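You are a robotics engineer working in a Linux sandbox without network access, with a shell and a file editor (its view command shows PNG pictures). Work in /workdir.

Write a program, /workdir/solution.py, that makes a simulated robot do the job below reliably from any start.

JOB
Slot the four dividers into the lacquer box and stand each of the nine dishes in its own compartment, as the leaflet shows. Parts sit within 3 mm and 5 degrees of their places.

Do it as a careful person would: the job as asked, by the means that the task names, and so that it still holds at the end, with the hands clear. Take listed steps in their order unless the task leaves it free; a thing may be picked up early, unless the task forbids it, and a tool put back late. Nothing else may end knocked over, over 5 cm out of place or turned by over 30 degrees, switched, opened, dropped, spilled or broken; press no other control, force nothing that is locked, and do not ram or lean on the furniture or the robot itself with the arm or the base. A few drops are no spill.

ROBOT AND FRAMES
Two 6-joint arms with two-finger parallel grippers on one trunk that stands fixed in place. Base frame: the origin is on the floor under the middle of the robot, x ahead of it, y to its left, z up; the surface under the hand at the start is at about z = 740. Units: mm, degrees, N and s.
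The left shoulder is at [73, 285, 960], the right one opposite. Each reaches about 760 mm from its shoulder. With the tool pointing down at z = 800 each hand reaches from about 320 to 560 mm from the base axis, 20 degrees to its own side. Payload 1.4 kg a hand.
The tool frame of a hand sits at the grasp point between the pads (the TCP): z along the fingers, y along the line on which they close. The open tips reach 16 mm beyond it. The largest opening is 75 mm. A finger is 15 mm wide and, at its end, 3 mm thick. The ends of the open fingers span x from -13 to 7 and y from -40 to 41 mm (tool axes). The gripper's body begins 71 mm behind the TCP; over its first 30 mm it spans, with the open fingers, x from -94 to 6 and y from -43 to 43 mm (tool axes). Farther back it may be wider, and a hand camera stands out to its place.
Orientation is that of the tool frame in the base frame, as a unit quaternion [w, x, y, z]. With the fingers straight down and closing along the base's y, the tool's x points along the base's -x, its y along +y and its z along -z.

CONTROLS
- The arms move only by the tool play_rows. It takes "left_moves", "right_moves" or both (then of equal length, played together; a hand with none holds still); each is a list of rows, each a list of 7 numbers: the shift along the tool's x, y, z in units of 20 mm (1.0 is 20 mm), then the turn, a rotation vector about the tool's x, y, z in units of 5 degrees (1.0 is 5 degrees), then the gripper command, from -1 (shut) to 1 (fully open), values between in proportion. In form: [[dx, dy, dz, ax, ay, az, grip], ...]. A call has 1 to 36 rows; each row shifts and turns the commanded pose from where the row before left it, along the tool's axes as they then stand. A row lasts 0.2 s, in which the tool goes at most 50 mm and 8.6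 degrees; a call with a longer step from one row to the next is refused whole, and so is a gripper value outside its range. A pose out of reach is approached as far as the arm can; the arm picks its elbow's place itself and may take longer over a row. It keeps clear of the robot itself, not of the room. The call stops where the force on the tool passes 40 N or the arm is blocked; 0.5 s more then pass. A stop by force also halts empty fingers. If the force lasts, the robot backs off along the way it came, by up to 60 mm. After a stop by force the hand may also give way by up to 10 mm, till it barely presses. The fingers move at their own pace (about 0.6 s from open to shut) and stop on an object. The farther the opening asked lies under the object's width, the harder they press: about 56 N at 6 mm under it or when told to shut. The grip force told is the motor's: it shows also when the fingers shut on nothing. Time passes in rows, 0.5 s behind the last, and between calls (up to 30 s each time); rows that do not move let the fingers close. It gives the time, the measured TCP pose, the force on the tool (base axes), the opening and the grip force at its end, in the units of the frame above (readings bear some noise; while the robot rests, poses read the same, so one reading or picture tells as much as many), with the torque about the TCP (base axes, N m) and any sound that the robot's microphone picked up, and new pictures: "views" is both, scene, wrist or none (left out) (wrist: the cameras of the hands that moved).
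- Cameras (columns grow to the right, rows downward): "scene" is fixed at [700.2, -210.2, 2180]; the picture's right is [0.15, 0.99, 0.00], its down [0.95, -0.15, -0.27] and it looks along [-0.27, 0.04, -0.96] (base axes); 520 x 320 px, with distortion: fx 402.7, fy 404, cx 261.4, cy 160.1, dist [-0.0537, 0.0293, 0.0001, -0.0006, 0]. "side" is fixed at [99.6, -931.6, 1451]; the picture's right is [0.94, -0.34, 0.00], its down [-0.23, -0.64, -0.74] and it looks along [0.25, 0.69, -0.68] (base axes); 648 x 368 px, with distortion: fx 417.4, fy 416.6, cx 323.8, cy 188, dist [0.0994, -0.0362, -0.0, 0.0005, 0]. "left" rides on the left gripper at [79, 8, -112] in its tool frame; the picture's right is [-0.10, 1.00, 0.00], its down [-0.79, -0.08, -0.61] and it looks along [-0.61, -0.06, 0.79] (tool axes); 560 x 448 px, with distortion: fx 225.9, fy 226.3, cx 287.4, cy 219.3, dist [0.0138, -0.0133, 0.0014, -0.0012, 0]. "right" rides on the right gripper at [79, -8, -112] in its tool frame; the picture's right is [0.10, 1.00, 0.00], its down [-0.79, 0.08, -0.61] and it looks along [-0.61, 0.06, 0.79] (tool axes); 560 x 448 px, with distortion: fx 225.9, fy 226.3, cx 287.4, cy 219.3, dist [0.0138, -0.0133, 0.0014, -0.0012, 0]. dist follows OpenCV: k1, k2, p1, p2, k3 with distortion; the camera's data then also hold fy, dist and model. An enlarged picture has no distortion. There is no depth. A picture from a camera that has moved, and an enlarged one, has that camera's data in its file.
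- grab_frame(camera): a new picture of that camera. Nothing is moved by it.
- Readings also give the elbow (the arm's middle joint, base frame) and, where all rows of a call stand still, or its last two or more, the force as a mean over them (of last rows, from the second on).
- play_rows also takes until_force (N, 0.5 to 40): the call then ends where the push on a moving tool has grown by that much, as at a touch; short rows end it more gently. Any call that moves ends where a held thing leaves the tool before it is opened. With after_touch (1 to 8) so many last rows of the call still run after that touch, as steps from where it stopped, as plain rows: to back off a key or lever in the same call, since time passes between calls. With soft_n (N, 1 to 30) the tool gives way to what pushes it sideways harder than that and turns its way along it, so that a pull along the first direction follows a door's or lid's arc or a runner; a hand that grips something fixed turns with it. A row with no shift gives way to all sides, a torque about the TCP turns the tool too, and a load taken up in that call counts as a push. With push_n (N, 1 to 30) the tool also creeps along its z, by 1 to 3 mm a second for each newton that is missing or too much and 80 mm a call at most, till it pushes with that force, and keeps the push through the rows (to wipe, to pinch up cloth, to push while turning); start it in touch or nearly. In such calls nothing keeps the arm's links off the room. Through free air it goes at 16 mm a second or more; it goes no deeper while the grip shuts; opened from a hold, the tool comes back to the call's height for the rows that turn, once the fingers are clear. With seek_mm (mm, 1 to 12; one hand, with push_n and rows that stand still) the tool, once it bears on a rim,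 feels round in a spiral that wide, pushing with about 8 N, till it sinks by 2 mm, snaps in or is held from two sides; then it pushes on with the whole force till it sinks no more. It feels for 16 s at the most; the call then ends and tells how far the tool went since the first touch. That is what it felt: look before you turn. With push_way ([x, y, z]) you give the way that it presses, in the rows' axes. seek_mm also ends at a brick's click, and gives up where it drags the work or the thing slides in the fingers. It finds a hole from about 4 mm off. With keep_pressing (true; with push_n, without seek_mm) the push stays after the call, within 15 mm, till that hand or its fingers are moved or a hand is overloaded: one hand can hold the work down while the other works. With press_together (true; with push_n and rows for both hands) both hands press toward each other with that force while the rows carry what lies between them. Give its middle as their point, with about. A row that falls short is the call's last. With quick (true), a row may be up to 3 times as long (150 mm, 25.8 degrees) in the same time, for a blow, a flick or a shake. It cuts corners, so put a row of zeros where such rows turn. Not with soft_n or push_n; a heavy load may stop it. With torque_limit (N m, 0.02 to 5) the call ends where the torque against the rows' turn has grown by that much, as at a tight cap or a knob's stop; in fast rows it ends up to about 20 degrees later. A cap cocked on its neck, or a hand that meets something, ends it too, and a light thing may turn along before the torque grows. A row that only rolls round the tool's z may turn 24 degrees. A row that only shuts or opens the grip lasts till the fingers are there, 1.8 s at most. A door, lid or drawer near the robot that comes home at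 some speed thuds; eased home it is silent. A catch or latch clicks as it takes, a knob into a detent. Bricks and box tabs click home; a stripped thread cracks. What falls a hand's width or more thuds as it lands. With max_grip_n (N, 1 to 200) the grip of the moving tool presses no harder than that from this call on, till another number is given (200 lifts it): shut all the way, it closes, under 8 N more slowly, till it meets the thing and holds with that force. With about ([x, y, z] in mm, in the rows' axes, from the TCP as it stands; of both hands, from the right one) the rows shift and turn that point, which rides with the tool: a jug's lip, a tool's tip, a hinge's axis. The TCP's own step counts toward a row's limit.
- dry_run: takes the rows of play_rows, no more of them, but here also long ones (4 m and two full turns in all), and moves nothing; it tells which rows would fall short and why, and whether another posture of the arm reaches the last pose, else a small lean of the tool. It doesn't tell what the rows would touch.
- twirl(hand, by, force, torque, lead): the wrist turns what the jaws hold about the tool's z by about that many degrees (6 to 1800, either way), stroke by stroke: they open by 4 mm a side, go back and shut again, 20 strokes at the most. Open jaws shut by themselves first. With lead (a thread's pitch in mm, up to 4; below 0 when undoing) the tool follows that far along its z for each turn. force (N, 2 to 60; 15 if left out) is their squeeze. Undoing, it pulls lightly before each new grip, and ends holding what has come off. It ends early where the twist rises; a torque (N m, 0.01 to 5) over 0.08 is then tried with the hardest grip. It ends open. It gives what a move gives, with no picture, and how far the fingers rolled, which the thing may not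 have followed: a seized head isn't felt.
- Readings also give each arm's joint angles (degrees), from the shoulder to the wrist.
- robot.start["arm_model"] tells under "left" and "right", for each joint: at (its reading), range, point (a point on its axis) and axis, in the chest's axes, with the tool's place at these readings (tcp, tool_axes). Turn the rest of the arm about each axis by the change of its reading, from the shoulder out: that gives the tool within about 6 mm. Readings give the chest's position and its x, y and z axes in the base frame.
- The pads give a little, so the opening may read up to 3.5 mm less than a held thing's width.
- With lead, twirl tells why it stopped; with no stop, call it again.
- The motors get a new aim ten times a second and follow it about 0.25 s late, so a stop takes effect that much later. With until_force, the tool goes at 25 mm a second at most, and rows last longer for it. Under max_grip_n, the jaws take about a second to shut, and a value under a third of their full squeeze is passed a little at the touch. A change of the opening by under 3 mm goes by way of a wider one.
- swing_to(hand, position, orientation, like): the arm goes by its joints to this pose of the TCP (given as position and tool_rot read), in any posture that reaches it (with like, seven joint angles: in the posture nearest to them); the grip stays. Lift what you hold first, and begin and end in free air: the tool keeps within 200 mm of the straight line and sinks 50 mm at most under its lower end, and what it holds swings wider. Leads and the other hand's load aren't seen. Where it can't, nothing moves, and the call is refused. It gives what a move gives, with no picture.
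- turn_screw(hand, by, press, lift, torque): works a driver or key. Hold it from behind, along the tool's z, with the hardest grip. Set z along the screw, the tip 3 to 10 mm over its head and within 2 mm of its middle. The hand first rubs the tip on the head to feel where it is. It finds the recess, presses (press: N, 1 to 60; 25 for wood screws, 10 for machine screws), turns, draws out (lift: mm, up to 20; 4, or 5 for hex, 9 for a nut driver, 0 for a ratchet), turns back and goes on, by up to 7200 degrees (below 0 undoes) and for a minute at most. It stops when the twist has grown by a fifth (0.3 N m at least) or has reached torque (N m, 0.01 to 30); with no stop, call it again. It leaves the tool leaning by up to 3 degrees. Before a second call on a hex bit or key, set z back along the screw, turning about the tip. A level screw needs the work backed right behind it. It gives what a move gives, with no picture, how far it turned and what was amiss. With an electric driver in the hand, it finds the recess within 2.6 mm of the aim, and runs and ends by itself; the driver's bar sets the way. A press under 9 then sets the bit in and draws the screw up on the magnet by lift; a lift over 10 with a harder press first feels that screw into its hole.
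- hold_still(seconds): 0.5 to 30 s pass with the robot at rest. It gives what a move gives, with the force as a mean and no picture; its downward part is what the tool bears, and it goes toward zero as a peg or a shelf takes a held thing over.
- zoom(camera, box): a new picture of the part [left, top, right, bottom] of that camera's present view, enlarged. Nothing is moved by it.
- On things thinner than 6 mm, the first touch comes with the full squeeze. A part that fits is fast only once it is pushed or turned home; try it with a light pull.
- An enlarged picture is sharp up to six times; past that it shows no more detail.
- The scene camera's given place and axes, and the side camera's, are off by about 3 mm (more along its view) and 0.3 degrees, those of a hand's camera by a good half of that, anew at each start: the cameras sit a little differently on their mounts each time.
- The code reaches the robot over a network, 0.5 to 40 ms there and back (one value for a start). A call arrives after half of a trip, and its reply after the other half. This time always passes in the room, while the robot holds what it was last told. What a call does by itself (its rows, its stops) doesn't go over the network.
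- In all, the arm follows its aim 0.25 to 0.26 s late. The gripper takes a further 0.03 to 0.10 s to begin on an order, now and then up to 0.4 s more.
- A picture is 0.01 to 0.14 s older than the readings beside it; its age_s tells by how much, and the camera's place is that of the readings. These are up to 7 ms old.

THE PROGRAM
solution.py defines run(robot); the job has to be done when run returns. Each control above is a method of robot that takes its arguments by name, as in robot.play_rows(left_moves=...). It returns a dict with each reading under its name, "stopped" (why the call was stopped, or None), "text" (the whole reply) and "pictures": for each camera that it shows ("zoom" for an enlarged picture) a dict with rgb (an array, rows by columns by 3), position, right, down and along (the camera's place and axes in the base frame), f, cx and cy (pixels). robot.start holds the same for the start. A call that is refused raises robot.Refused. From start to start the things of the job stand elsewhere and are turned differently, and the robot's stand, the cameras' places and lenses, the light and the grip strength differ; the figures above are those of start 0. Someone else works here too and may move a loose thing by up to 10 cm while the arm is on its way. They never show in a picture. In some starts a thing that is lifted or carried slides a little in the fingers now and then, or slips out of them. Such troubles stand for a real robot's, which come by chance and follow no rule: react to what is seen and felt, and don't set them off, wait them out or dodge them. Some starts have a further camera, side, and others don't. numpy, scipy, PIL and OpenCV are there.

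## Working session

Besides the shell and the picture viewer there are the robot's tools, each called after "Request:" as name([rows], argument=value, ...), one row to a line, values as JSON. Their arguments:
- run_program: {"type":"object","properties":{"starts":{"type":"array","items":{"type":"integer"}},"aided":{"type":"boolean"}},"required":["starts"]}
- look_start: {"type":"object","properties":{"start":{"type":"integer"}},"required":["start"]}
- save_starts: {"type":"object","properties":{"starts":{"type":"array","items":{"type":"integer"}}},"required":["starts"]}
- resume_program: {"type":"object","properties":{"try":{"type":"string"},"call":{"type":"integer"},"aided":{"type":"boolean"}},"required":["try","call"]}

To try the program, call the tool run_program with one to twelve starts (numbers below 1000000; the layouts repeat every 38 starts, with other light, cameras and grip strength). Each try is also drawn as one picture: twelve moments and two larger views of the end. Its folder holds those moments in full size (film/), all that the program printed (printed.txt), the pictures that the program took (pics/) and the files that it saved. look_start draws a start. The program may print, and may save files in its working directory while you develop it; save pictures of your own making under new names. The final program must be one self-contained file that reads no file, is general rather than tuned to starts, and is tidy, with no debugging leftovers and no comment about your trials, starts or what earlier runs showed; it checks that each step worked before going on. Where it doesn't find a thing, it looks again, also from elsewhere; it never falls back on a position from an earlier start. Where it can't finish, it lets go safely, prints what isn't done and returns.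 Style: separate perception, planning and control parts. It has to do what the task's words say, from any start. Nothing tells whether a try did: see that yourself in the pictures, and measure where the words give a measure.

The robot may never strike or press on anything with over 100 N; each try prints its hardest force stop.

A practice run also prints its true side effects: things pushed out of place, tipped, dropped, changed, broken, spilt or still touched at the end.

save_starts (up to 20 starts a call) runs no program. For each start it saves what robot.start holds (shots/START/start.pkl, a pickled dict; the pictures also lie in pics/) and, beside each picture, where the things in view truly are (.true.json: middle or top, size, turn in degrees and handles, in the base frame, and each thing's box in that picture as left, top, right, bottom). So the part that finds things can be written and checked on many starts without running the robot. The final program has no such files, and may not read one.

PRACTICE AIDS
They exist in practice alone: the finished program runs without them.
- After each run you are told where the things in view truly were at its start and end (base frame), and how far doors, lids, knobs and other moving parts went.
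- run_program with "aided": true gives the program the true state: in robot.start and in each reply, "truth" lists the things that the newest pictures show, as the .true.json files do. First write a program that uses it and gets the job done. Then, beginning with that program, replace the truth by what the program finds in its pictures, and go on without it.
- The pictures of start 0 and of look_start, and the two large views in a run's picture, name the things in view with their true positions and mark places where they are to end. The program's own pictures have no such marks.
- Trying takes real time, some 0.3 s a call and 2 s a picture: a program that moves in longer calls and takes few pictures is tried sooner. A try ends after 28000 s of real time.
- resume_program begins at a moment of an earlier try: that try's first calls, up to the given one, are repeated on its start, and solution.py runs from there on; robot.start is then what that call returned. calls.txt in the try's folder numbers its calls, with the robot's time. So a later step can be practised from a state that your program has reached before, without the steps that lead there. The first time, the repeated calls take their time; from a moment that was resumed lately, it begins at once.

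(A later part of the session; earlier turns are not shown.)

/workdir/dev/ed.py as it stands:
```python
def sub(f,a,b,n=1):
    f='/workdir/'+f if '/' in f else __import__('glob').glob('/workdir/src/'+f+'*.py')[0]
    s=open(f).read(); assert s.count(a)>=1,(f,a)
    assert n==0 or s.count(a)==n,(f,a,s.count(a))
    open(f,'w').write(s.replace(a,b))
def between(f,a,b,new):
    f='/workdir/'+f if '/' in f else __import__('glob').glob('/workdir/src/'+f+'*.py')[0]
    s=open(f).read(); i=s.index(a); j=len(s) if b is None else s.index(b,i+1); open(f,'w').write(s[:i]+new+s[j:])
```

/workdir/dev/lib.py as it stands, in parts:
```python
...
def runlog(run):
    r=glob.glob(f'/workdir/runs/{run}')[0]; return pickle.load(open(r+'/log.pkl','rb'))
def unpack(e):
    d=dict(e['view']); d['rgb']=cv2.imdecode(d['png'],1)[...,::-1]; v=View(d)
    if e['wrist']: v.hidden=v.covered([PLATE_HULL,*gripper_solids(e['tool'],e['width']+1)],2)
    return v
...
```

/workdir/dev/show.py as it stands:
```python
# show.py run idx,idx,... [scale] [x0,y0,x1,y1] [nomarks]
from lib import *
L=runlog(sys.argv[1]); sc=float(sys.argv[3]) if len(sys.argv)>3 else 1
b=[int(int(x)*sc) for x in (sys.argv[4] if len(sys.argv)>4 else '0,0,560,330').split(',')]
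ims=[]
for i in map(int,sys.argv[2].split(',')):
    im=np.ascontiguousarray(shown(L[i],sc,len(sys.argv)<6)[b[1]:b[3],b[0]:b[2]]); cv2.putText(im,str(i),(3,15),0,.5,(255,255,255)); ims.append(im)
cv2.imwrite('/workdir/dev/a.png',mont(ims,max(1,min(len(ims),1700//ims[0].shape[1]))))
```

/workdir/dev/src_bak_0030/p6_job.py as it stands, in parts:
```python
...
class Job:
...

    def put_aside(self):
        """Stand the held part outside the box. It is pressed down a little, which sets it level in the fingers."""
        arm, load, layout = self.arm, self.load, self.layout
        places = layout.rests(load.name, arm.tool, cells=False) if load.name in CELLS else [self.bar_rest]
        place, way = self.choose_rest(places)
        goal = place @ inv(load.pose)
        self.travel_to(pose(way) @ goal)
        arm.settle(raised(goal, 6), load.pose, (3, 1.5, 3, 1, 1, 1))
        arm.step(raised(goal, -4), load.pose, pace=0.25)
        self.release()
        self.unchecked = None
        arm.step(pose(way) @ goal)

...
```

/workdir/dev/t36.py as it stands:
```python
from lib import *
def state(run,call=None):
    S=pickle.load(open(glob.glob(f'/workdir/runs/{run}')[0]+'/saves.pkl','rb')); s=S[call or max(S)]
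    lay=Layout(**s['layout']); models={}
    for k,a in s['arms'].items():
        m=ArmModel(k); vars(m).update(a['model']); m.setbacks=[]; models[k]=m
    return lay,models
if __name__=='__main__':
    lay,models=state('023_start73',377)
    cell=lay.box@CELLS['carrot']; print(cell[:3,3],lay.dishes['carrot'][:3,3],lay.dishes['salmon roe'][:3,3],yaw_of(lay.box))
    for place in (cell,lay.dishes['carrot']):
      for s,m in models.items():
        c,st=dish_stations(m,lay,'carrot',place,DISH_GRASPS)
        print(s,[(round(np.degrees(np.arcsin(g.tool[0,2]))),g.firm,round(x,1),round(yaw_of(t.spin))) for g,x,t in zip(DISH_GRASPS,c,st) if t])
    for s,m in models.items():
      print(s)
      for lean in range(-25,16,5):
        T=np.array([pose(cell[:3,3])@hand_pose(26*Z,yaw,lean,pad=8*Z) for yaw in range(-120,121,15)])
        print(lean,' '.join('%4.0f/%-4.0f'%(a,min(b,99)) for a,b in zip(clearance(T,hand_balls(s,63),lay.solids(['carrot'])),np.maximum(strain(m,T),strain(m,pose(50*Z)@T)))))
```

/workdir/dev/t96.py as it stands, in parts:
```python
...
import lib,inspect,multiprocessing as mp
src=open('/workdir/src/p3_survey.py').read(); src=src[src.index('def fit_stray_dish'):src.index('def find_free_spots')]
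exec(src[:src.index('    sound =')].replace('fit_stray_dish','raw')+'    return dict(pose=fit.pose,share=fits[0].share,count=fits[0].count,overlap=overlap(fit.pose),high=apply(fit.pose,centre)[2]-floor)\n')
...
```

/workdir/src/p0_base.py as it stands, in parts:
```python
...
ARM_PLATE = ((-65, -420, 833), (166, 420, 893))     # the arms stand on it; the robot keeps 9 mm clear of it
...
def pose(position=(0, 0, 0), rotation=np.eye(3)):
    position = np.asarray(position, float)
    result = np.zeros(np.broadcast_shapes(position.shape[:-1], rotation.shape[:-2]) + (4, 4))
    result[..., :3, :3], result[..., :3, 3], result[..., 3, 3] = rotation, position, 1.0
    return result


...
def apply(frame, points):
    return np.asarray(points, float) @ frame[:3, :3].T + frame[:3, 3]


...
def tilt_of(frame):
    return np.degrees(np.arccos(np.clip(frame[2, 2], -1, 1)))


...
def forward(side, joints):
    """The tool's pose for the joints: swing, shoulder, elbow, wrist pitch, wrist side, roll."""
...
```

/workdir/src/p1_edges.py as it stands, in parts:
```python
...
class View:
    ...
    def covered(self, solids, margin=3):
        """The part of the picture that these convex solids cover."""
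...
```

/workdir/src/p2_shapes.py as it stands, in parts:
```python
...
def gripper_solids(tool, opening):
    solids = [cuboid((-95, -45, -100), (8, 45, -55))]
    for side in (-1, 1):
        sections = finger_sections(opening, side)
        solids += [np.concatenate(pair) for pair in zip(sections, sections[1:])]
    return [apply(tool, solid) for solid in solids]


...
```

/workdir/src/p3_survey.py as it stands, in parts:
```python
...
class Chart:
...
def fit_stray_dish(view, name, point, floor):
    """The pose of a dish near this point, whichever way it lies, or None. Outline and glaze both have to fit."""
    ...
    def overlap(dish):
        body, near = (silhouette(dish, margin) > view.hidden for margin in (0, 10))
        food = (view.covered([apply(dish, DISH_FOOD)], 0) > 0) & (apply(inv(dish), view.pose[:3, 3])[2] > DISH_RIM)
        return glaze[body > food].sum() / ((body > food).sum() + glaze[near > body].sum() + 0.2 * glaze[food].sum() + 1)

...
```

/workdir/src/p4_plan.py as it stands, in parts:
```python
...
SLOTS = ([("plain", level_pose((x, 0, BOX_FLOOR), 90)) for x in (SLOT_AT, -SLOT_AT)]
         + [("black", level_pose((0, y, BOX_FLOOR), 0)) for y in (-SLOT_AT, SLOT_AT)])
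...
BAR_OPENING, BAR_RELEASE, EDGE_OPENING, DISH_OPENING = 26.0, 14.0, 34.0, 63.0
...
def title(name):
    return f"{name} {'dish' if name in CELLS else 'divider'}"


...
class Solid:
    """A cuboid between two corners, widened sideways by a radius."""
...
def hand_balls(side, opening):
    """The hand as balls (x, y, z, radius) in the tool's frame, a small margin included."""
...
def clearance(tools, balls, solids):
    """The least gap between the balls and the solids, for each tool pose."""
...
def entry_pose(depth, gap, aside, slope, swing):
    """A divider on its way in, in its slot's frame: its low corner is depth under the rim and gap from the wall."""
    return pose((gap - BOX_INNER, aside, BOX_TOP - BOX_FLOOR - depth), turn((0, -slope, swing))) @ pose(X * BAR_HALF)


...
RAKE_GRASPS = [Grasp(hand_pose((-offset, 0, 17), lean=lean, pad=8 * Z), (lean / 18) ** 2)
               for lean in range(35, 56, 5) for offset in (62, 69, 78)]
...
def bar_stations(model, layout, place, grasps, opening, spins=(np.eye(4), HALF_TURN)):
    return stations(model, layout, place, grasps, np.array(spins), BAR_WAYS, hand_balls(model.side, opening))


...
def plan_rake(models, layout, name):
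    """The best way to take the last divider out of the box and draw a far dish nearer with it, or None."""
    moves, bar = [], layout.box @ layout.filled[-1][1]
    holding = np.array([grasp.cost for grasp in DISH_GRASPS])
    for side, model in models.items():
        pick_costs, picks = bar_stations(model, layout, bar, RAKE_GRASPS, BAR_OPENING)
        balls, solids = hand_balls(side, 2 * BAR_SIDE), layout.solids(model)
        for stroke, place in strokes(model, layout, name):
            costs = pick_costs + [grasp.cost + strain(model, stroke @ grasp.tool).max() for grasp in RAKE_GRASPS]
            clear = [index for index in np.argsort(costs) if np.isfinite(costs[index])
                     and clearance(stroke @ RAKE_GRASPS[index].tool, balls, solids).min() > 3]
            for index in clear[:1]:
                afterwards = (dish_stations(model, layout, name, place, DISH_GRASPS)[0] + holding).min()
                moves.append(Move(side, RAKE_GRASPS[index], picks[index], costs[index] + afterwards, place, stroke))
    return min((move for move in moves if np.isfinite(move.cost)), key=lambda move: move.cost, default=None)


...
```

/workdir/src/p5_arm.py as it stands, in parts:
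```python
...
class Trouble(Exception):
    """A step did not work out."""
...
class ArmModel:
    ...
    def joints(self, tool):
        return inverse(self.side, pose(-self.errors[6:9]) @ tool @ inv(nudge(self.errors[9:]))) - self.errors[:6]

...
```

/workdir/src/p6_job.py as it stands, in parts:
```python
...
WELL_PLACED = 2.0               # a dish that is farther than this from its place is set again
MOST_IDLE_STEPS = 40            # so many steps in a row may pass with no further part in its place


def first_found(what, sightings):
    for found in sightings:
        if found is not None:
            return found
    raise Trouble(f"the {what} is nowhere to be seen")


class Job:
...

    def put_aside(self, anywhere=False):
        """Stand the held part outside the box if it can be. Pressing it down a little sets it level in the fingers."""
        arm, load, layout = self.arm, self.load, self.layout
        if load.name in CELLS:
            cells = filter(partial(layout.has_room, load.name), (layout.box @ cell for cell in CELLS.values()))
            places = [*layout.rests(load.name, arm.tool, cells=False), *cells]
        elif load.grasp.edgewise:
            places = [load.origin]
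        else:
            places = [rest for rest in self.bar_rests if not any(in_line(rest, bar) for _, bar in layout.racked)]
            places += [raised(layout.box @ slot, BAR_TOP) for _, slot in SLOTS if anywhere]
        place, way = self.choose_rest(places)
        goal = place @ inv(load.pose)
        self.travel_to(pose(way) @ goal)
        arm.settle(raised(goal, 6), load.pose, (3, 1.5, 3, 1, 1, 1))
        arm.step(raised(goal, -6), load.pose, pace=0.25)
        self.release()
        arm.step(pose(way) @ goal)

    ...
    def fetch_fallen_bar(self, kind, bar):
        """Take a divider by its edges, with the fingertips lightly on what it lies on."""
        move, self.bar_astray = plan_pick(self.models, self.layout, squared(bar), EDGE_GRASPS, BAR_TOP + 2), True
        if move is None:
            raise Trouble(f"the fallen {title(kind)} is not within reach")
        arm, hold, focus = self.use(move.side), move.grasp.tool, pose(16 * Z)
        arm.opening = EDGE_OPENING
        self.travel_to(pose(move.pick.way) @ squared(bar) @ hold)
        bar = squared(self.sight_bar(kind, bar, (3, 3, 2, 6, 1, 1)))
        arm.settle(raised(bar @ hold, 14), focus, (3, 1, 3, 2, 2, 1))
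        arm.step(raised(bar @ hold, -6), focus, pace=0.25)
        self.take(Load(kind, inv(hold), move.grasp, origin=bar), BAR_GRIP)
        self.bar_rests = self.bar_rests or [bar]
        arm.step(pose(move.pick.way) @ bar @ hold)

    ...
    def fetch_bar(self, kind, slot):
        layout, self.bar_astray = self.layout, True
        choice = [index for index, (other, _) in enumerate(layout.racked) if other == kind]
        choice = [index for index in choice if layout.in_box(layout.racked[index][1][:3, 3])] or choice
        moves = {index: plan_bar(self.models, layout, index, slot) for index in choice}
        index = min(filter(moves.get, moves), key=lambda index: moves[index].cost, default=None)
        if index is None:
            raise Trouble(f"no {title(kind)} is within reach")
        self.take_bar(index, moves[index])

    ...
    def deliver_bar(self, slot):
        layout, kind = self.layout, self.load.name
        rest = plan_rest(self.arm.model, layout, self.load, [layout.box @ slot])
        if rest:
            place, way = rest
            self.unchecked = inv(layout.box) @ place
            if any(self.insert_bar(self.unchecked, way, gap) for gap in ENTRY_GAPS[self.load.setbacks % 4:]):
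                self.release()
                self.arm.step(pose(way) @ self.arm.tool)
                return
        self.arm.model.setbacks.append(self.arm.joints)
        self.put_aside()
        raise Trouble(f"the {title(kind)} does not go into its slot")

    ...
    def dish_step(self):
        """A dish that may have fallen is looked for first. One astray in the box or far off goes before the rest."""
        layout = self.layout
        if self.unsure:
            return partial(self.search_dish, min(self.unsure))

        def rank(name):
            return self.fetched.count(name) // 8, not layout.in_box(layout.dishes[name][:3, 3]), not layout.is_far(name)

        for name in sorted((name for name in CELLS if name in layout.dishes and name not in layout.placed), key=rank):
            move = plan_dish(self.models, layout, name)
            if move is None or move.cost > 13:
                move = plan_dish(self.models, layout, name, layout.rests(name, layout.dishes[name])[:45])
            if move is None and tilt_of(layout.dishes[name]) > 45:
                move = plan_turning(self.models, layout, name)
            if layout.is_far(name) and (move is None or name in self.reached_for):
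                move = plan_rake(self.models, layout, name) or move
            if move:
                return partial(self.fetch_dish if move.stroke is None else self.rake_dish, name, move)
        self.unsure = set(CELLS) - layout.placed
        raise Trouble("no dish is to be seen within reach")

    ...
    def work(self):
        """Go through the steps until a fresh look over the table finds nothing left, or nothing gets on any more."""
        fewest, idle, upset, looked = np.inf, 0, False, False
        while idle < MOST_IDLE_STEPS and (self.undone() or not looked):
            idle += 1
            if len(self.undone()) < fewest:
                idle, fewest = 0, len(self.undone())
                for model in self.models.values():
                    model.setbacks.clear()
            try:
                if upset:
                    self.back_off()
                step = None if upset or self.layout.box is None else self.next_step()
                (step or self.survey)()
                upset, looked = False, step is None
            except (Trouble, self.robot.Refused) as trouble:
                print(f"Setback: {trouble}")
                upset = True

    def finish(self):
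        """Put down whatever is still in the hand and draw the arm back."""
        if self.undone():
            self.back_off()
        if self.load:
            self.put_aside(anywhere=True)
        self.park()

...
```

```bash
cd /workdir; awk '/FETCH_DISH egg roll c898/,/SEARCH_DISH egg roll c959/' runs/059_start197/printed.txt | grep -v '^Setback' | cut -c1-150 | tr -s ' ' | awk '!/#232/ || n++<3'; awk '/SEARCH_DISH egg roll c622/,/c865/' runs/059_start197/printed.txt | head -24 | cut -c1-110 | tr -s ' '; awk '/CAL right/{exit} 1' runs/059_start197/printed.txt | cut -c1-100 | tr -s ' ' | head -14
```

```text
FETCH_DISH egg roll c898
 #228 c901 dish 0.96/156 [ 1.77 -3.76 -5.35 -0.38 0.62 0.02]
 step [-0.04 3.67 -0.7 -2.49 -0.9 -0.03] miss [-1.28 0.03 -4.35 -0.14 0.45 -0.7 ] F [ 3. -0. -1.]
 step [-0.07 3.09 -0.11 -3.01 0.19 0.02] miss [-0.51 -0.41 -0.82 -0.04 0.41 -0.62] F [-1. 0. 0.]
 #229 c904 dish 0.85/155 [-0.77 -0.44 -0.71 0.5 1.01 -0.01]
 grip 0 -> 50.2
 !! 906 {} stopped in row 11 (right hand): the held thing left the tool; the commanded pose is now the measured one
TROUBLE c906 the right arm was stopped: stopped in row 11 (right hand): the held thing left the tool; the command [ 756. -284. 823.] 21.1
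SURVEY #230 c920 box [421.14 2.91] 2.0 bars 0 + 4 dishes 8 placed 1 leaflet True |blac[0.5 0.5]
SEARCH_DISH egg roll c920
EXAMINE egg roll c930
 STRAY #232 egg roll [ 768. -328. 772.7] (array([ 756.38, -331.97, 767.6 ]), 90, array([ 0.32, -0.95, -0. ])) None None
 PLAN spin 76 right lean 64 cost 68.5 firm 0 yaw -10 at [-3.88 0. 39.2 ] via None
 PLAN spin 76 right lean 62 cost 36.7 firm 0 yaw -10 at [-6.66 0. 36.4 ] via [ 680. -304. 742.]
FETCH_DISH egg roll c932
 #233 c934 dish 0.81/128 [ 4.25 13.87 -7.74 0.13 -0.93 -0.18]
 PLAN spin 75 right lean 64 cost 70.3 firm 0 yaw -11 at [-3.88 0. 39.2 ] via None
 PLAN spin 75 right lean 64 cost 38.8 firm 0 yaw -11 at [-3.88 0. 39.2 ] via [ 680. -304. 742.]
FETCH_DISH egg roll c934
 #234 c936 dish 0.83/127 [-0.48 1.97 -7.72 -0.45 -1.14 1.46]
 step [-0.04 2.58 -0.2 -5.21 -0.52 -0.68] miss [-3.15 11.06 3.91 0.48 -1.13 1.83] F [ 1. -0. 1.]
 step [ 0.26 -0.08 0.31 2.11 -1.3 0.6 ] miss [-2.78 1.15 1.14 -0.3 -1.47 -0.47] F [ 3. -1. -0.]
 step [-0.36 6.99 -7.09 0.1 1.81 0.29] miss [-0.18 3.03 1.72 -0.14 -0.06 0.09] F [ 6. -1. -2.]
 step [ 0.02 -0.32 -0. 1.01 -0.3 -0.19] miss [-1.2 3.05 2.15 0. -0.13 -0.74] F [-1. -0. 1.]
 step [ 0. 0.39 -0.12 -0.72 0.4 0. ] miss [-0.43 2.49 0.96 0.04 0.12 -0.18] F [-2. -0. 1.]
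 step [ 0.11 -0.06 0.03 0.02 -0.2 -0. ] miss [-0.37 2.9 0.23 -0.03 0.02 -0.21] F [ 3. -2. -0.]
 step [-0.05 0.01 -0.3 0.8 -0.12 -0. ] miss [-0.63 2.06 0.9 -0.01 0.01 -0.74] F [ 2. -1. -0.]
 grip 0 -> 25.3
 grip 63.0 -> 63.2
TROUBLE c945 the fingers missed the egg roll dish [ 767. -354. 775.] 63.2
SURVEY #235 c959 box [421.14 2.92] 2.0 bars 0 + 4 dishes 8 placed 1 leaflet True |blac[0.5 0.5]
SEARCH_DISH egg roll c959
SEARCH_DISH egg roll c622
EXAMINE egg roll c633
 STRAY #137 egg roll [ 758.92 -281.18 768. ] None None None
 STRAY #138 egg roll [ 758.92 -281.18 768. ] None None None
EXAMINE egg roll c641
 #139 c641 dish 0.84/150 [-0.3 -0.51 -0. -0. -0. 0. ]
 #139 c641 dish 0.99/111 [-1.26 2.07 -0. -0. 0. -0. ]
 #139 c641 dish 0.69/158 [-0.28 -1.81 -0. -0. -0. -0. ]
 STRAY #140 egg roll [ 758.9 -281.2 768. ] None None None
 STRAY #141 egg roll [ 758.9 -281.2 768. ] None None None
EXAMINE egg roll c647
 #142 c647 dish 0.98/157 [-0.21 -0.09 -0. -0. 0. 0. ]
 #142 c647 dish 1.00/144 [ 0.32 0.85 -0. -0. -0. 0. ]
 #142 c647 dish 0.90/145 [-1.86 1.35 -0. -0. -0. 0. ]
 #142 c647 dish 1.00/109 [-0.14 -0.99 0. 0. 0. 0. ]
 #142 c647 dish 0.63/102 [ 0.49 -1.61 -0. -0. -0. 0. ]
 #142 c647 dish 1.00/92 [-2.73 1.02 -0. -0. -0. -0. ]
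 STRAY #143 egg roll [ 758.9 -281.2 768. ] None None None
 STRAY #144 egg roll [ 758.9 -281.2 768. ] None None None
 STRAY #145 egg roll [360. 156. 772.7] None None None
 STRAY #146 egg roll [360. 156. 772.7] None None None
 STRAY #147 egg roll [368. 244. 772.7] None None None
 STRAY #148 egg roll [368. 244. 772.7] None None None
EXAMINE egg roll c666
SURVEY #0 c16 box [421.35 2.94] 2.0 bars 4 + 0 dishes 9 placed 0 leaflet True
 #1 c19 box 1.00/362 [-3.19 14.3 -4.46 -0.42 -4.54 -4.97]
 #2 c21 box 0.93/311 [-4.47 1.12 -0.94 0.87 -0.25 0.02]
 #3 c23 box 0.99/304 [ 1.23 -1.48 0.78 0.27 -0.08 0.09]
 #4 c25 box 1.00/273 [ 1.2 1.39 0.33 -0.06 -0.08 -0.12]
 #5 c27 box 0.90/240 [ 0.02 -2.21 -0.92 0.3 -0.17 0.28]
 #6 c29 box 1.00/240 [-0.48 1.6 -1.33 0.01 -0.19 -0.16]
 #7 c31 box 0.99/242 [ 1.87 -0.89 1.62 0.01 0.23 0.03]
 #8 c33 box 0.90/271 [-0.15 0.75 0.12 0.06 0.12 0.23]
 #9 c38 box 0.95/388 [ 2.82 -2.95 -1.99 0.94 -0.57 4.12]
 #10 c40 box 0.99/320 [ 1.32 0.16 0.24 -0.28 -0.02 0.02]
 #11 c42 box 0.85/313 [ 0.01 1.12 -0.7 -0.42 0.14 -0.19]
 #12 c44 box 0.93/308 [ 0.8 -0.78 0.01 0.19 -0.1 0.11]
 #13 c46 box 0.81/237 [-0.54 1.56 0.5 -0.1 -0.03 -0.16]
```

```bash
cd /workdir; sed -n 95,190p src/p2_shapes.py; grep -n "def fit_stray_dish" -A42 src/p3_survey.py
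```

```text
        past_hip = (foot + (eye - foot) * hip_height / max(eye[2], hip_height))[:, :2]
        from_below = behind < -0.6 * steepness - 0.3
        edges += [arc(*DISH_HIP, (ahead > DISH_RADIUS + 0.2 * abs(eye[2])) | from_below),
                  arc(*DISH_FOOT, (np.linalg.norm(past_hip, axis=1) > hip_radius + 1) & (behind < -0.3) | from_below)]
    if abs(steepness) < 1.7:
        for side in (-1, 1):
            flank = turn(Z * side * np.degrees(np.arccos(DISH_RADIUS / aside))) @ unit(eye * [1, 1, 0])
            top, hip = flank * DISH_RADIUS + Z * DISH_RIM, flank * hip_radius + Z * hip_height
            edges.append(edge_line(top, (top + hip) / 2 if sunk else hip, flank, ANY_CHANGE, 2.2)[1:])
    return np.concatenate(edges)


def wall_is_plain(view, dish, hidden):
    """Whether the picture is smooth where this dish's wall would be. If not, the fit has taken the food for it."""
    eye, outward = apply(inv(dish), view.pose[:3, 3]), circle(48)
    pixels = view.project(apply(dish, 25 * outward[:, None] + np.outer(np.linspace(12, 31, 12), Z)))
    shown = view.shows(pixels, hidden) & (outward @ eye > DISH_RADIUS + 0.3 * np.linalg.norm(eye))[:, None]
    jumps = np.linalg.norm(np.diff(view.colours(pixels), axis=1), axis=-1)[shown[:, 1:] & shown[:, :-1]] > 20
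    return jumps.sum() <= 0.35 * len(jumps) + 2


def fit_dish(view, guess, doubt, pivot, hidden, sunk):
    """Fit a dish near its guess. Stripes in the food can mislead a wide search, so narrow ones follow if need be."""
    best = Fit(guess, 0.0, 0)
    for shift, width in zip((0 * X, 0 * X, -Z, X, -X, Y, -Y, Z, -2 * Z), (1, *[0.4] * 8)):
        start = pivot @ pose(shift * doubt[:3]) @ inv(pivot) @ guess
        fit = fit_shape(view, partial(dish_outline, sunk=sunk), start, np.repeat([width, 1], 3) * doubt, pivot, hidden)
        if fit.holds(best.share + 0.04) and wall_is_plain(view, fit.pose, hidden):
            best = fit
        if best.holds(0.8):
            break
    return best


def find_held_dish(view, tool, held):
    """A dish's pose in the tool's frame. If it does not show where it was, it has slid or turned between the pads."""
    middle = pose(apply(held, DISH_MIDDLE))

    def fit_from(x, z, roll, doubt=(3, 0.4, 3, 1, 6, 1)):
        pivot = tool @ middle @ nudge((x, 0, z, 0, roll, 0))
        return fit_shape(view, dish_outline, pivot @ inv(middle) @ held, doubt, pivot)

    def merit(fit):
        return fit.share if fit.count >= 60 and wall_is_plain(view, fit.pose, view.hidden) else 0.0

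    unmoved = merit(fit_from(0, 0, 0, (1, 0.4, 2, 0.3, 3, 0.3)))
    if unmoved > 0.8:
        return held
    best = max(itertools.starmap(fit_from, itertools.product((-12, 0, 12), (-8, 2, 14), range(-45, 46, 15))), key=merit)
    return inv(tool) @ best.pose if merit(best) > max(0.65, unmoved + 0.15) else held


def leaflet_outline(eye):
    up = turn(Y * LEAFLET_LEAN) @ Z * LEAFLET_LENGTH
    sides = [edge_line(side * LEAFLET_HALF, side * LEAFLET_HALF + up, -side, Z, 6) for side in (Y, -Y)]
    return np.concatenate(sides + [edge_line(-Y * LEAFLET_HALF, Y * LEAFLET_HALF, unit(up), Z, 6)])


def cuboid(low, high):
    return np.array([[x, y, z] for x in (low[0], high[0]) for y in (low[1], high[1]) for z in (low[2], high[2])], float)


BAR_HULL = cuboid((-BAR_HALF, -BAR_SIDE, 0), (BAR_HALF, BAR_SIDE, BAR_TOP))
DISH_HULL, DISH_WALL, DISH_BASE, DISH_FOOD = (
    np.concatenate([circle(24) * radius + Z * height for radius, height in profile])
    for profile in (((DISH_RADIUS, 2), (DISH_RADIUS, DISH_RIM)), (DISH_HIP, (DISH_RADIUS, DISH_RIM)),
                    (DISH_FOOT, (DISH_FOOT[0], DISH_HIP[1])), ((DISH_MOUTH, DISH_RIM), (15, DISH_TOP))))
LEAFLET_HULL = np.array([turn(Y * LEAFLET_LEAN) @ (0, y * (LEAFLET_HALF + 2), z * (LEAFLET_LENGTH + 10))
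                         for y in np.linspace(-1, 1, 9) for z in np.linspace(0, 1, 7)])
PLATE_HULL = np.array(list(itertools.product(*map(np.linspace, *ARM_PLATE, (8, 29, 2)))))


def finger_sections(opening, side):
    """The corners of each section of one finger, in the tool's frame."""
    return np.array([[(x, side * (opening / 2 + y), z) for x in (back, FINGER_FRONT) for y in (0, thickness)]
                     for z, back, thickness in FINGER])


def gripper_solids(tool, opening):
    solids = [cuboid((-95, -45, -100), (8, 45, -55))]
    for side in (-1, 1):
        sections = finger_sections(opening, side)
        solids += [np.concatenate(pair) for pair in zip(sections, sections[1:])]
    return [apply(tool, solid) for solid in solids]


def finger_outline(eye, opening):
    """The fingers' silhouette as the hand's own camera sees it, in the tool's frame."""
    inner = [(-9, 0.56, 13), (-16, 0.61, 6), (-24.3, 1.17, -2), (-33.5, 2.13, -10), (-45, 3.32, -20)]
    outer = [(FINGER_FRONT, y, z) for y, z in
             ((2.8, 13), (4.13, 6), (5.61, -2), (6.9, -10), (10.52, -20), (14.81, -30), (18.9, -40))]
    chains = [(np.array(chain) + Y * opening / 2) * (1, side, 1) for side in (-1, 1) for chain in (inner, outer)]
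    return np.concatenate([edge_samples(np.linspace(a, b, 5, endpoint=False), unit(b - a), Y, ANY_CHANGE)
                           for chain in chains for a, b in zip(chain, chain[1:])])


253:def fit_stray_dish(view, name, point, floor):
254-    """The pose of a dish near this point, whichever way it lies, or None. Outline and glaze both have to fit."""
255-    glaze, centre = glaze_likeness(view.smooth, name), Z * DISH_TOP / 2
256-
257-    def silhouette(dish, margin=0):
258-        return view.covered([apply(dish, DISH_WALL), apply(dish, DISH_BASE)], margin)
259-
260-    def overlap(dish):
261-        body, near = (silhouette(dish, margin) > view.hidden for margin in (0, 10))
262-        food = (view.covered([apply(dish, DISH_FOOD)], 0) > 0) & (apply(inv(dish), view.pose[:3, 3])[2] > DISH_RIM)
263-        return glaze[body > food].sum() / ((body > food).sum() + glaze[near > body].sum() + 0.2 * glaze[food].sum() + 1)
264-
265-    def refit(guess, doubt, freedom=2.0):
266-        return fit_shape(view, dish_outline, guess, [doubt] * 2 + [doubt * freedom] * 4, pose(apply(guess, centre)))
267-
268-    def at_rest(fit, tilt, anchor, height, margin):
269-        """The dish as it would rest on the floor at this tilt, with its anchor at this height, if that fits as well."""
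270-        (resting,) = view.on_plane(view.project(apply(fit.pose, anchor)), floor + height)
271-        righting = turn(unit(np.cross(Z, fit.pose[:3, 2])) * (tilt - tilt_of(fit.pose)))
272-        settled = refit(pose(resting, righting @ fit.pose[:3, :3]) @ pose(-anchor), 1.5, 0.1)
273-        return settled if settled.share >= fit.share - margin else fit
274-
275-    guesses, chance = [pose(point) @ lie @ pose(-centre) for lie in DISH_LIES], np.random.default_rng(0)
276-    for doubt, keep in ((6, 12), (3, 6), (1.5, 1)):
277-        fits = [refit(pose(chance.normal(size=3) * doubt * (0.5, 0.5, 1)) @ guess, doubt) for guess in guesses]
278-        fits = sorted(fits, key=lambda fit: -fit.share - overlap(fit.pose))[:keep]
279-        guesses = [fit.pose for fit in fits] * 2
280-    (fit,) = fits
281-    contrast = standing_out(view, silhouette(fit.pose))
282-    if fit.count < 40 or contrast < 0.2 or fit.share + overlap(fit.pose) + min(contrast, 0.45) < 1.4:
283-        return None
284-    if tilt_of(fit.pose) < 45:
285-        fit = at_rest(fit, 0, Z * DISH_RIM, DISH_RIM, 0.2 if fit.pose[2, 3] < floor - 3 else 0.0)
286-    elif abs(tilt_of(fit.pose) - 90) < 12:
287-        fit = at_rest(fit, 90, centre, DISH_RADIUS, 0.2)
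288-    return fit.pose if 10 < apply(fit.pose, centre)[2] - floor < 58 else None
289-
290-
291-def find_strips(view, kind):
292-    """Level frames along the strips that have a divider's colour and length, the likeliest first."""
293-    chart = Chart(view, TRAY_Z + BAR_TOP / 2, 3.0)
294-    alike = np.exp(-colour_step(chart.rgb, BAR_COLOURS[kind]) ** 2)
295-    narrow = cv2.morphologyEx(alike, cv2.MORPH_TOPHAT, np.uint8(np.hypot(*chart.offsets(20)) < 19))
```

```bash
cd /workdir/dev; sed -n 20,60p lib.py; cat > t125.py <<'E'
from lib import *
import inspect
src=open('/workdir/src/p3_survey.py').read()
a=src.index('def fit_stray_dish'); b=src.index('def find_strips')
exec(src[a:b].replace("    if fit.count < 40","    print('  raw',fit.share,fit.count,round(overlap(fit.pose),2),round(contrast,2),apply(fit.pose,centre),tilt_of(fit.pose))\n    if fit.count < 40").replace("    return fit.pose if 10","    print('  end',fit.share,apply(fit.pose,centre))\n    return fit.pose if 10"))
L=runlog('059_start197')
for i,p in ((66,(792,-362.6,768)),(67,(792,-362.6,768)),(137,(758.9,-281.2,768)),(138,(758.9,-281.2,768)),(232,(768,-328,772.7))):
    v=unpack(L[i]['view']) if 'view' in inspect.signature(unpack).parameters or 1 else None
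    v.hidden=v.covered(gripper_solids(L[i]['tool'],L[i]['width']+1),2)
    print(i); fit_stray_dish(v,'egg roll',np.array(p,float),742)
E
python3 t125.py
```

```text
    L=pickle.load(open(run+'/log.pkl','rb')); return L
def surveys():
    import os
    for r in sorted(glob.glob('/workdir/runs/010_*')+glob.glob('/workdir/runs/008_*')):
        s=int(r.split('start')[1]); f=f'/workdir/dev/cache/mosaic{s}.pkl'
        if not os.path.exists(f):
            L=pickle.load(open(r+'/log.pkl','rb')); v=stitched(View(L['scene']),[View(t) for t in L['tiles']],3)
            os.makedirs('/workdir/dev/cache',exist_ok=True); pickle.dump(packed(v),open(f,'wb'))
        yield s,View(pickle.load(open(f,'rb'))),util.truth(s)
def packed(v):
    r,d,a,p=v.pose[:3].T
    return dict(rgb=v.rgb.clip(0,255).astype(np.uint8),position=p,right=r,down=d,along=a,f=v.focal[0],fy=v.focal[1],cx=v.centre[0],cy=v.centre[1],dist=v.distortion)
def runlog(run):
    r=glob.glob(f'/workdir/runs/{run}')[0]; return pickle.load(open(r+'/log.pkl','rb'))
def unpack(e):
    d=dict(e['view']); d['rgb']=cv2.imdecode(d['png'],1)[...,::-1]; v=View(d)
    if e['wrist']: v.hidden=v.covered([PLATE_HULL,*gripper_solids(e['tool'],e['width']+1)],2)
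    return v
def shown(e,scale=1,marks=True):
    v=unpack(e); im=draw(v,[(partial(globals()[f['name']],**f['kw']),f['pose']) for f in e['fits'][-(3 if e['wrist'] else 40):] if f['name'] in globals() and marks],None,scale); return im
wrap=lambda a,p=360.:(a+p/2)%p-p/2Traceback (most recent call last):
  File "/workdir/dev/t125.py", line 8, in <module>
    v=unpack(L[i]['view']) if 'view' in inspect.signature(unpack).parameters or 1 else None
      ~~~~~~^^^^^^^^^^^^^^
  File "/workdir/dev/lib.py", line 35, in unpack
    d=dict(e['view']); d['rgb']=cv2.imdecode(d['png'],1)[...,::-1]; v=View(d)
           ~^^^^^^^^
KeyError: 'view'
```

```bash
cd /workdir/dev; sed -i "s/    v=unpack(L\[i\]\['view'\]).*/    v=unpack(L[i])/" t125.py; python3 t125.py; python3 show.py 059_start197 137,232,233,234 1.4 100,60,460,300
```

```text
66
  raw 0.9757575757575757 165 0.42 0.84 [ 799.45 -370.35  750.25] 6.174912825151503
  end 0.9757575757575757 [ 799.45 -370.35  750.25]
67
  raw 0.9515151515151515 165 0.39 0.69 [ 801.05 -370.2   747.26] 7.285660060528796
  end 0.9515151515151515 [ 801.05 -370.2   747.26]
137
  raw 0.9320987654320988 162 0.44 0.82 [ 764.53 -285.58  749.82] 5.743963105250634
  end 0.9320987654320988 [ 764.53 -285.58  749.82]
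138
  raw 0.963855421686747 166 0.39 0.86 [ 765.58 -287.6   748.48] 6.099766725565725
  end 0.963855421686747 [ 765.58 -287.6   748.48]
232
  raw 0.944 125 0.47 0.43 [ 770.86 -331.7   759.94] 89.02607486813757
  end 0.776 [ 756.48 -331.81  767.59]
```

View /workdir/dev/a.png

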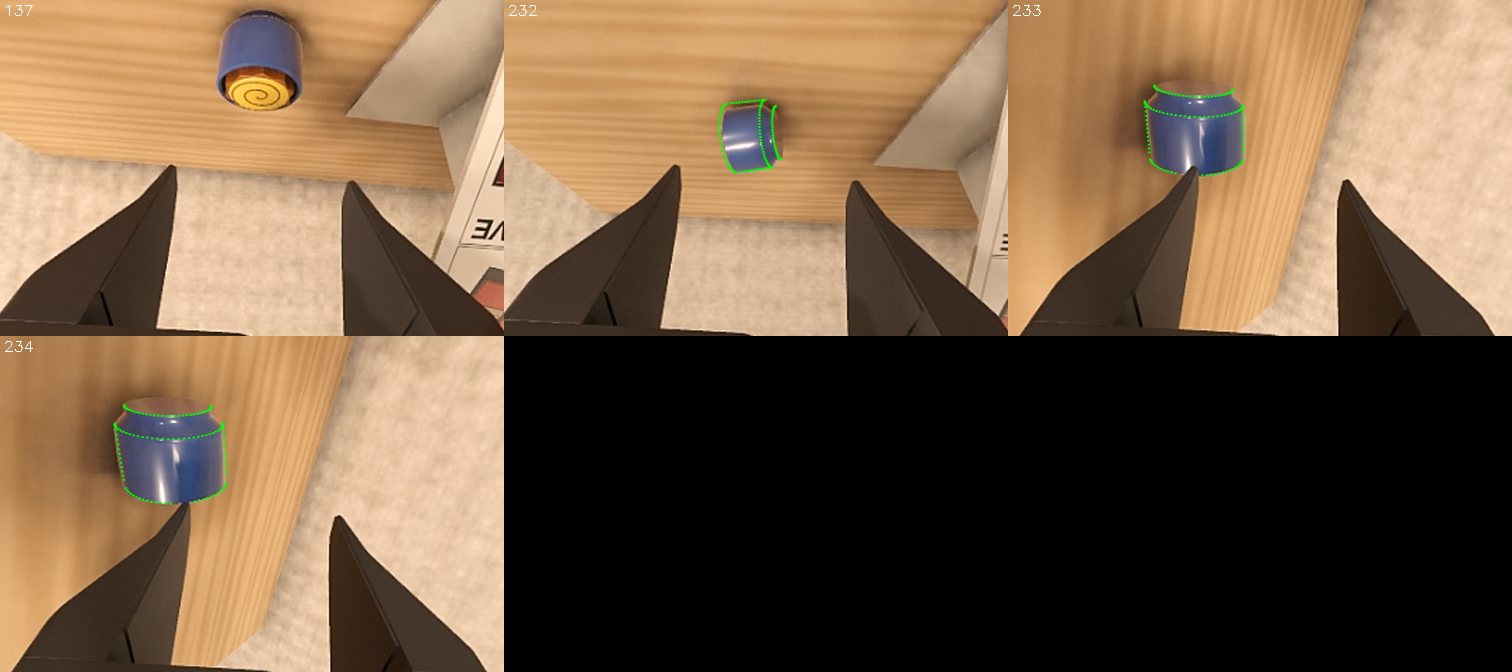

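```bash
cd /workdir; python3 - <<'E'
import glob,re
for f in sorted(glob.glob('runs/0[3-5]*/printed.txt')):
    t=open(f).read()
    ev=re.findall(r'TROUBLE c\d+ (.*nowhere|no .*within reach|.*not within reach|there is no place)',t)
    if ev: print(f.split('/')[1],'OK' if 'All dividers' in t else '--',len(ev),sorted(set(e[:22] for e in ev)))
E
```

```text
034_start72 -- 3 ['no dish is to be seen ']
034_start83 OK 5 ['no dish is to be seen ']
042_start72 OK 4 ['there is no place']
043_start34 -- 14 ['the black divider is n']
043_start72 -- 9 ['there is no place']
044_start34 -- 10 ['no dish is to be seen ', 'there is no place']
045_start131 -- 7 ['there is no place']
050_start172 -- 18 ['the plain divider is n']
050_start196 -- 1 ['no dish is to be seen ']
052_start15 OK 1 ['the fallen black divid']
052_start3 -- 21 ['the black divider is n']
053_start0 OK 3 ['the fallen plain divid']
053_start22 -- 1 ['the fallen plain divid']
053_start3 -- 2 ['the fallen black divid', 'the fallen plain divid']
053_start39 -- 4 ['no plain divider is wi', 'the fallen plain divid']
053_start42 -- 3 ['there is no place']
054_start183 -- 21 ['no plain divider is wi']
059_start197 -- 21 ['no dish is to be seen ', 'the egg roll dish is n', 'there is no place']
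```

```bash
cd /workdir/dev; cat > t126.py <<'E'
from t36 import *
import re
for f in sorted(glob.glob('/workdir/runs/0[4-5]*/printed.txt')):
    t=open(f).read(); run=f.split('/')[3]
    for m in list(re.finditer(r'RAKE_DISH (.*) c(\d+)',t))[:1]:
        try: lay,models=state(run,int(m[2]))
        except Exception as e: print(run,e); continue
        mv=plan_rake(models,lay,m[1]); M=models[mv.side]; bar=lay.box@lay.filled[-1][1]
        tool=bar@mv.pick.spin@entry_pose(20,-4,0,3,0)@mv.grasp.tool
        read=forward(mv.side,M.joints(tool)); B=hand_balls(mv.side,5)
        print(run,'body' if 'robot\'s body' in t[m.end():] else '',lay.box[:2,3].round(),mv.side,round(np.degrees(np.arcsin(mv.grasp.tool[0,2]))),apply(mv.grasp.tool,8*Z)[0].round(),round(mv.cost,1),'level',clearance((bar@mv.pick.spin@mv.grasp.tool)[None],B,[Solid(M.base,*ARM_PLATE,9)]),'read',clearance(read[None],B,[Solid(np.eye(4),*ARM_PLATE,9)]))
E
python3 t126.py
```

```text
042_start72  [501. -40.] right 40 -78.0 25.1 level [50.] read [50.]
043_start120  [416. -35.] right 45 -78.0 20.4 level [29.99] read [30.78]
043_start34  [507. -43.] right 40 -78.0 24.7 level [50.] read [50.]
043_start50  [450.  -2.] right 35 -78.0 15.6 level [39.64] read [28.22]
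043_start62  [436. -59.] right 40 -78.0 10.6 level [28.19] read [16.58]
043_start66  [397. -44.] right 45 -69.0 18.8 level [27.01] read [22.72]
043_start72  [501. -40.] right 40 -78.0 24.8 level [50.] read [50.]
044_start110  [504. -49.] right 40 -78.0 25.1 level [50.] read [50.]
044_start120  [416. -35.] right 45 -78.0 20.3 level [29.93] read [30.51]
044_start34  [507. -43.] right 40 -78.0 24.5 level [50.] read [50.]
044_start66  [397. -44.] right 45 -69.0 18.6 level [27.11] read [22.96]
044_start72  [501. -40.] right 40 -78.0 24.7 level [50.] read [50.]
044_start82  [410. -44.] right 45 -78.0 20.5 level [29.87] read [30.78]
045_start148  [500. -40.] right 40 -78.0 23.7 level [50.] read [50.]
045_start158  [417. -36.] right 45 -78.0 20.0 level [29.82] read [30.48]
050_start186  [511. -47.] right 40 -78.0 25.7 level [50.] read [50.]
051_start186  [511. -47.] right 40 -78.0 26.0 level [50.] read [50.]
051_start196  [411. -41.] right 50 -78.0 24.8 level [24.37] read [19.57]
059_start197 body [421.   3.] right 35 -78.0 11.9 level [11.08] read [-2.79]
```

```bash
cd /workdir/dev; cat > /tmp/e.py <<'E'
from ed import *
sub('p3','return fit.pose if 10 < apply','return fit.pose if 3 < apply')
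sub('p4','''        pick_costs, picks = bar_stations(model, layout, bar, RAKE_GRASPS, BAR_OPENING)
''','''        pick_costs, picks = bar_stations(model, layout, bar, RAKE_GRASPS, BAR_OPENING)
        cramped = np.isinf(bar_stations(model, layout, pose(10 * Z - 12 * X) @ bar, RAKE_GRASPS, BAR_RELEASE)[0])
        pick_costs += 10 * cramped      # putting it back takes more room than taking it out
''')
sub('p6','def put_aside(self, anywhere=False):','def put_aside(self):')
sub('p6','for _, slot in SLOTS if anywhere]','for _, slot in SLOTS[len(layout.filled):]]')
sub('p6','self.put_aside(anywhere=True)','self.put_aside()')
sub('p6','''MOST_IDLE_STEPS = 40            # so many steps in a row may pass with no further part in its place

''','''MOST_IDLE_STEPS = 40            # so many steps in a row may pass with no further part in its place
DEAD_END_STEPS = 4              # a step that finds nothing to take counts for so many more


class DeadEnd(Trouble):
    """The next part is not to be found, or not within reach."""

''')
sub('p6','raise Trouble(f"the {what} is nowhere','raise DeadEnd(f"the {what} is nowhere')
sub('p6','raise Trouble(f"no {title(kind)} is within','raise DeadEnd(f"no {title(kind)} is within')
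sub('p6','raise Trouble(f"the fallen {title(kind)} is not','raise DeadEnd(f"the fallen {title(kind)} is not')
sub('p6','raise Trouble("no dish is to be seen','raise DeadEnd("no dish is to be seen')
sub('p6','''                upset = True
''','''                upset, idle = True, idle + DEAD_END_STEPS * isinstance(trouble, DeadEnd)
''')
E
PYTHONPATH=. python3 /tmp/e.py; python3 t126.py
```

```text
042_start72  [501. -40.] right 40 -78.0 25.1 level [50.] read [50.]
043_start120  [416. -35.] right 45 -69.0 20.9 level [35.23] read [35.09]
043_start34  [507. -43.] right 40 -78.0 24.7 level [50.] read [50.]
043_start50  [450.  -2.] right 35 -78.0 15.6 level [39.64] read [28.22]
043_start62  [436. -59.] right 40 -78.0 10.6 level [28.19] read [16.58]
043_start66  [397. -44.] right 45 -69.0 28.8 level [27.01] read [22.72]
043_start72  [501. -40.] right 40 -78.0 24.8 level [50.] read [50.]
044_start110  [504. -49.] right 40 -78.0 25.1 level [50.] read [50.]
044_start120  [416. -35.] right 45 -69.0 20.7 level [35.16] read [34.84]
044_start34  [507. -43.] right 40 -78.0 24.5 level [50.] read [50.]
044_start66  [397. -44.] right 45 -69.0 28.6 level [27.11] read [22.96]
044_start72  [501. -40.] right 40 -78.0 24.7 level [50.] read [50.]
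044_start82  [410. -44.] right 45 -69.0 21.1 level [35.08] read [35.01]
045_start148  [500. -40.] right 40 -78.0 23.7 level [50.] read [50.]
045_start158  [417. -36.] right 50 -69.0 20.7 level [33.53] read [28.82]
050_start186  [511. -47.] right 40 -78.0 25.7 level [50.] read [50.]
051_start186  [511. -47.] right 40 -78.0 26.0 level [50.] read [50.]
051_start196  [411. -41.] right 50 -69.0 25.2 level [33.09] read [28.37]
059_start197 body [421.   3.] right 35 -69.0 12.5 level [19.02] read [3.56]
```

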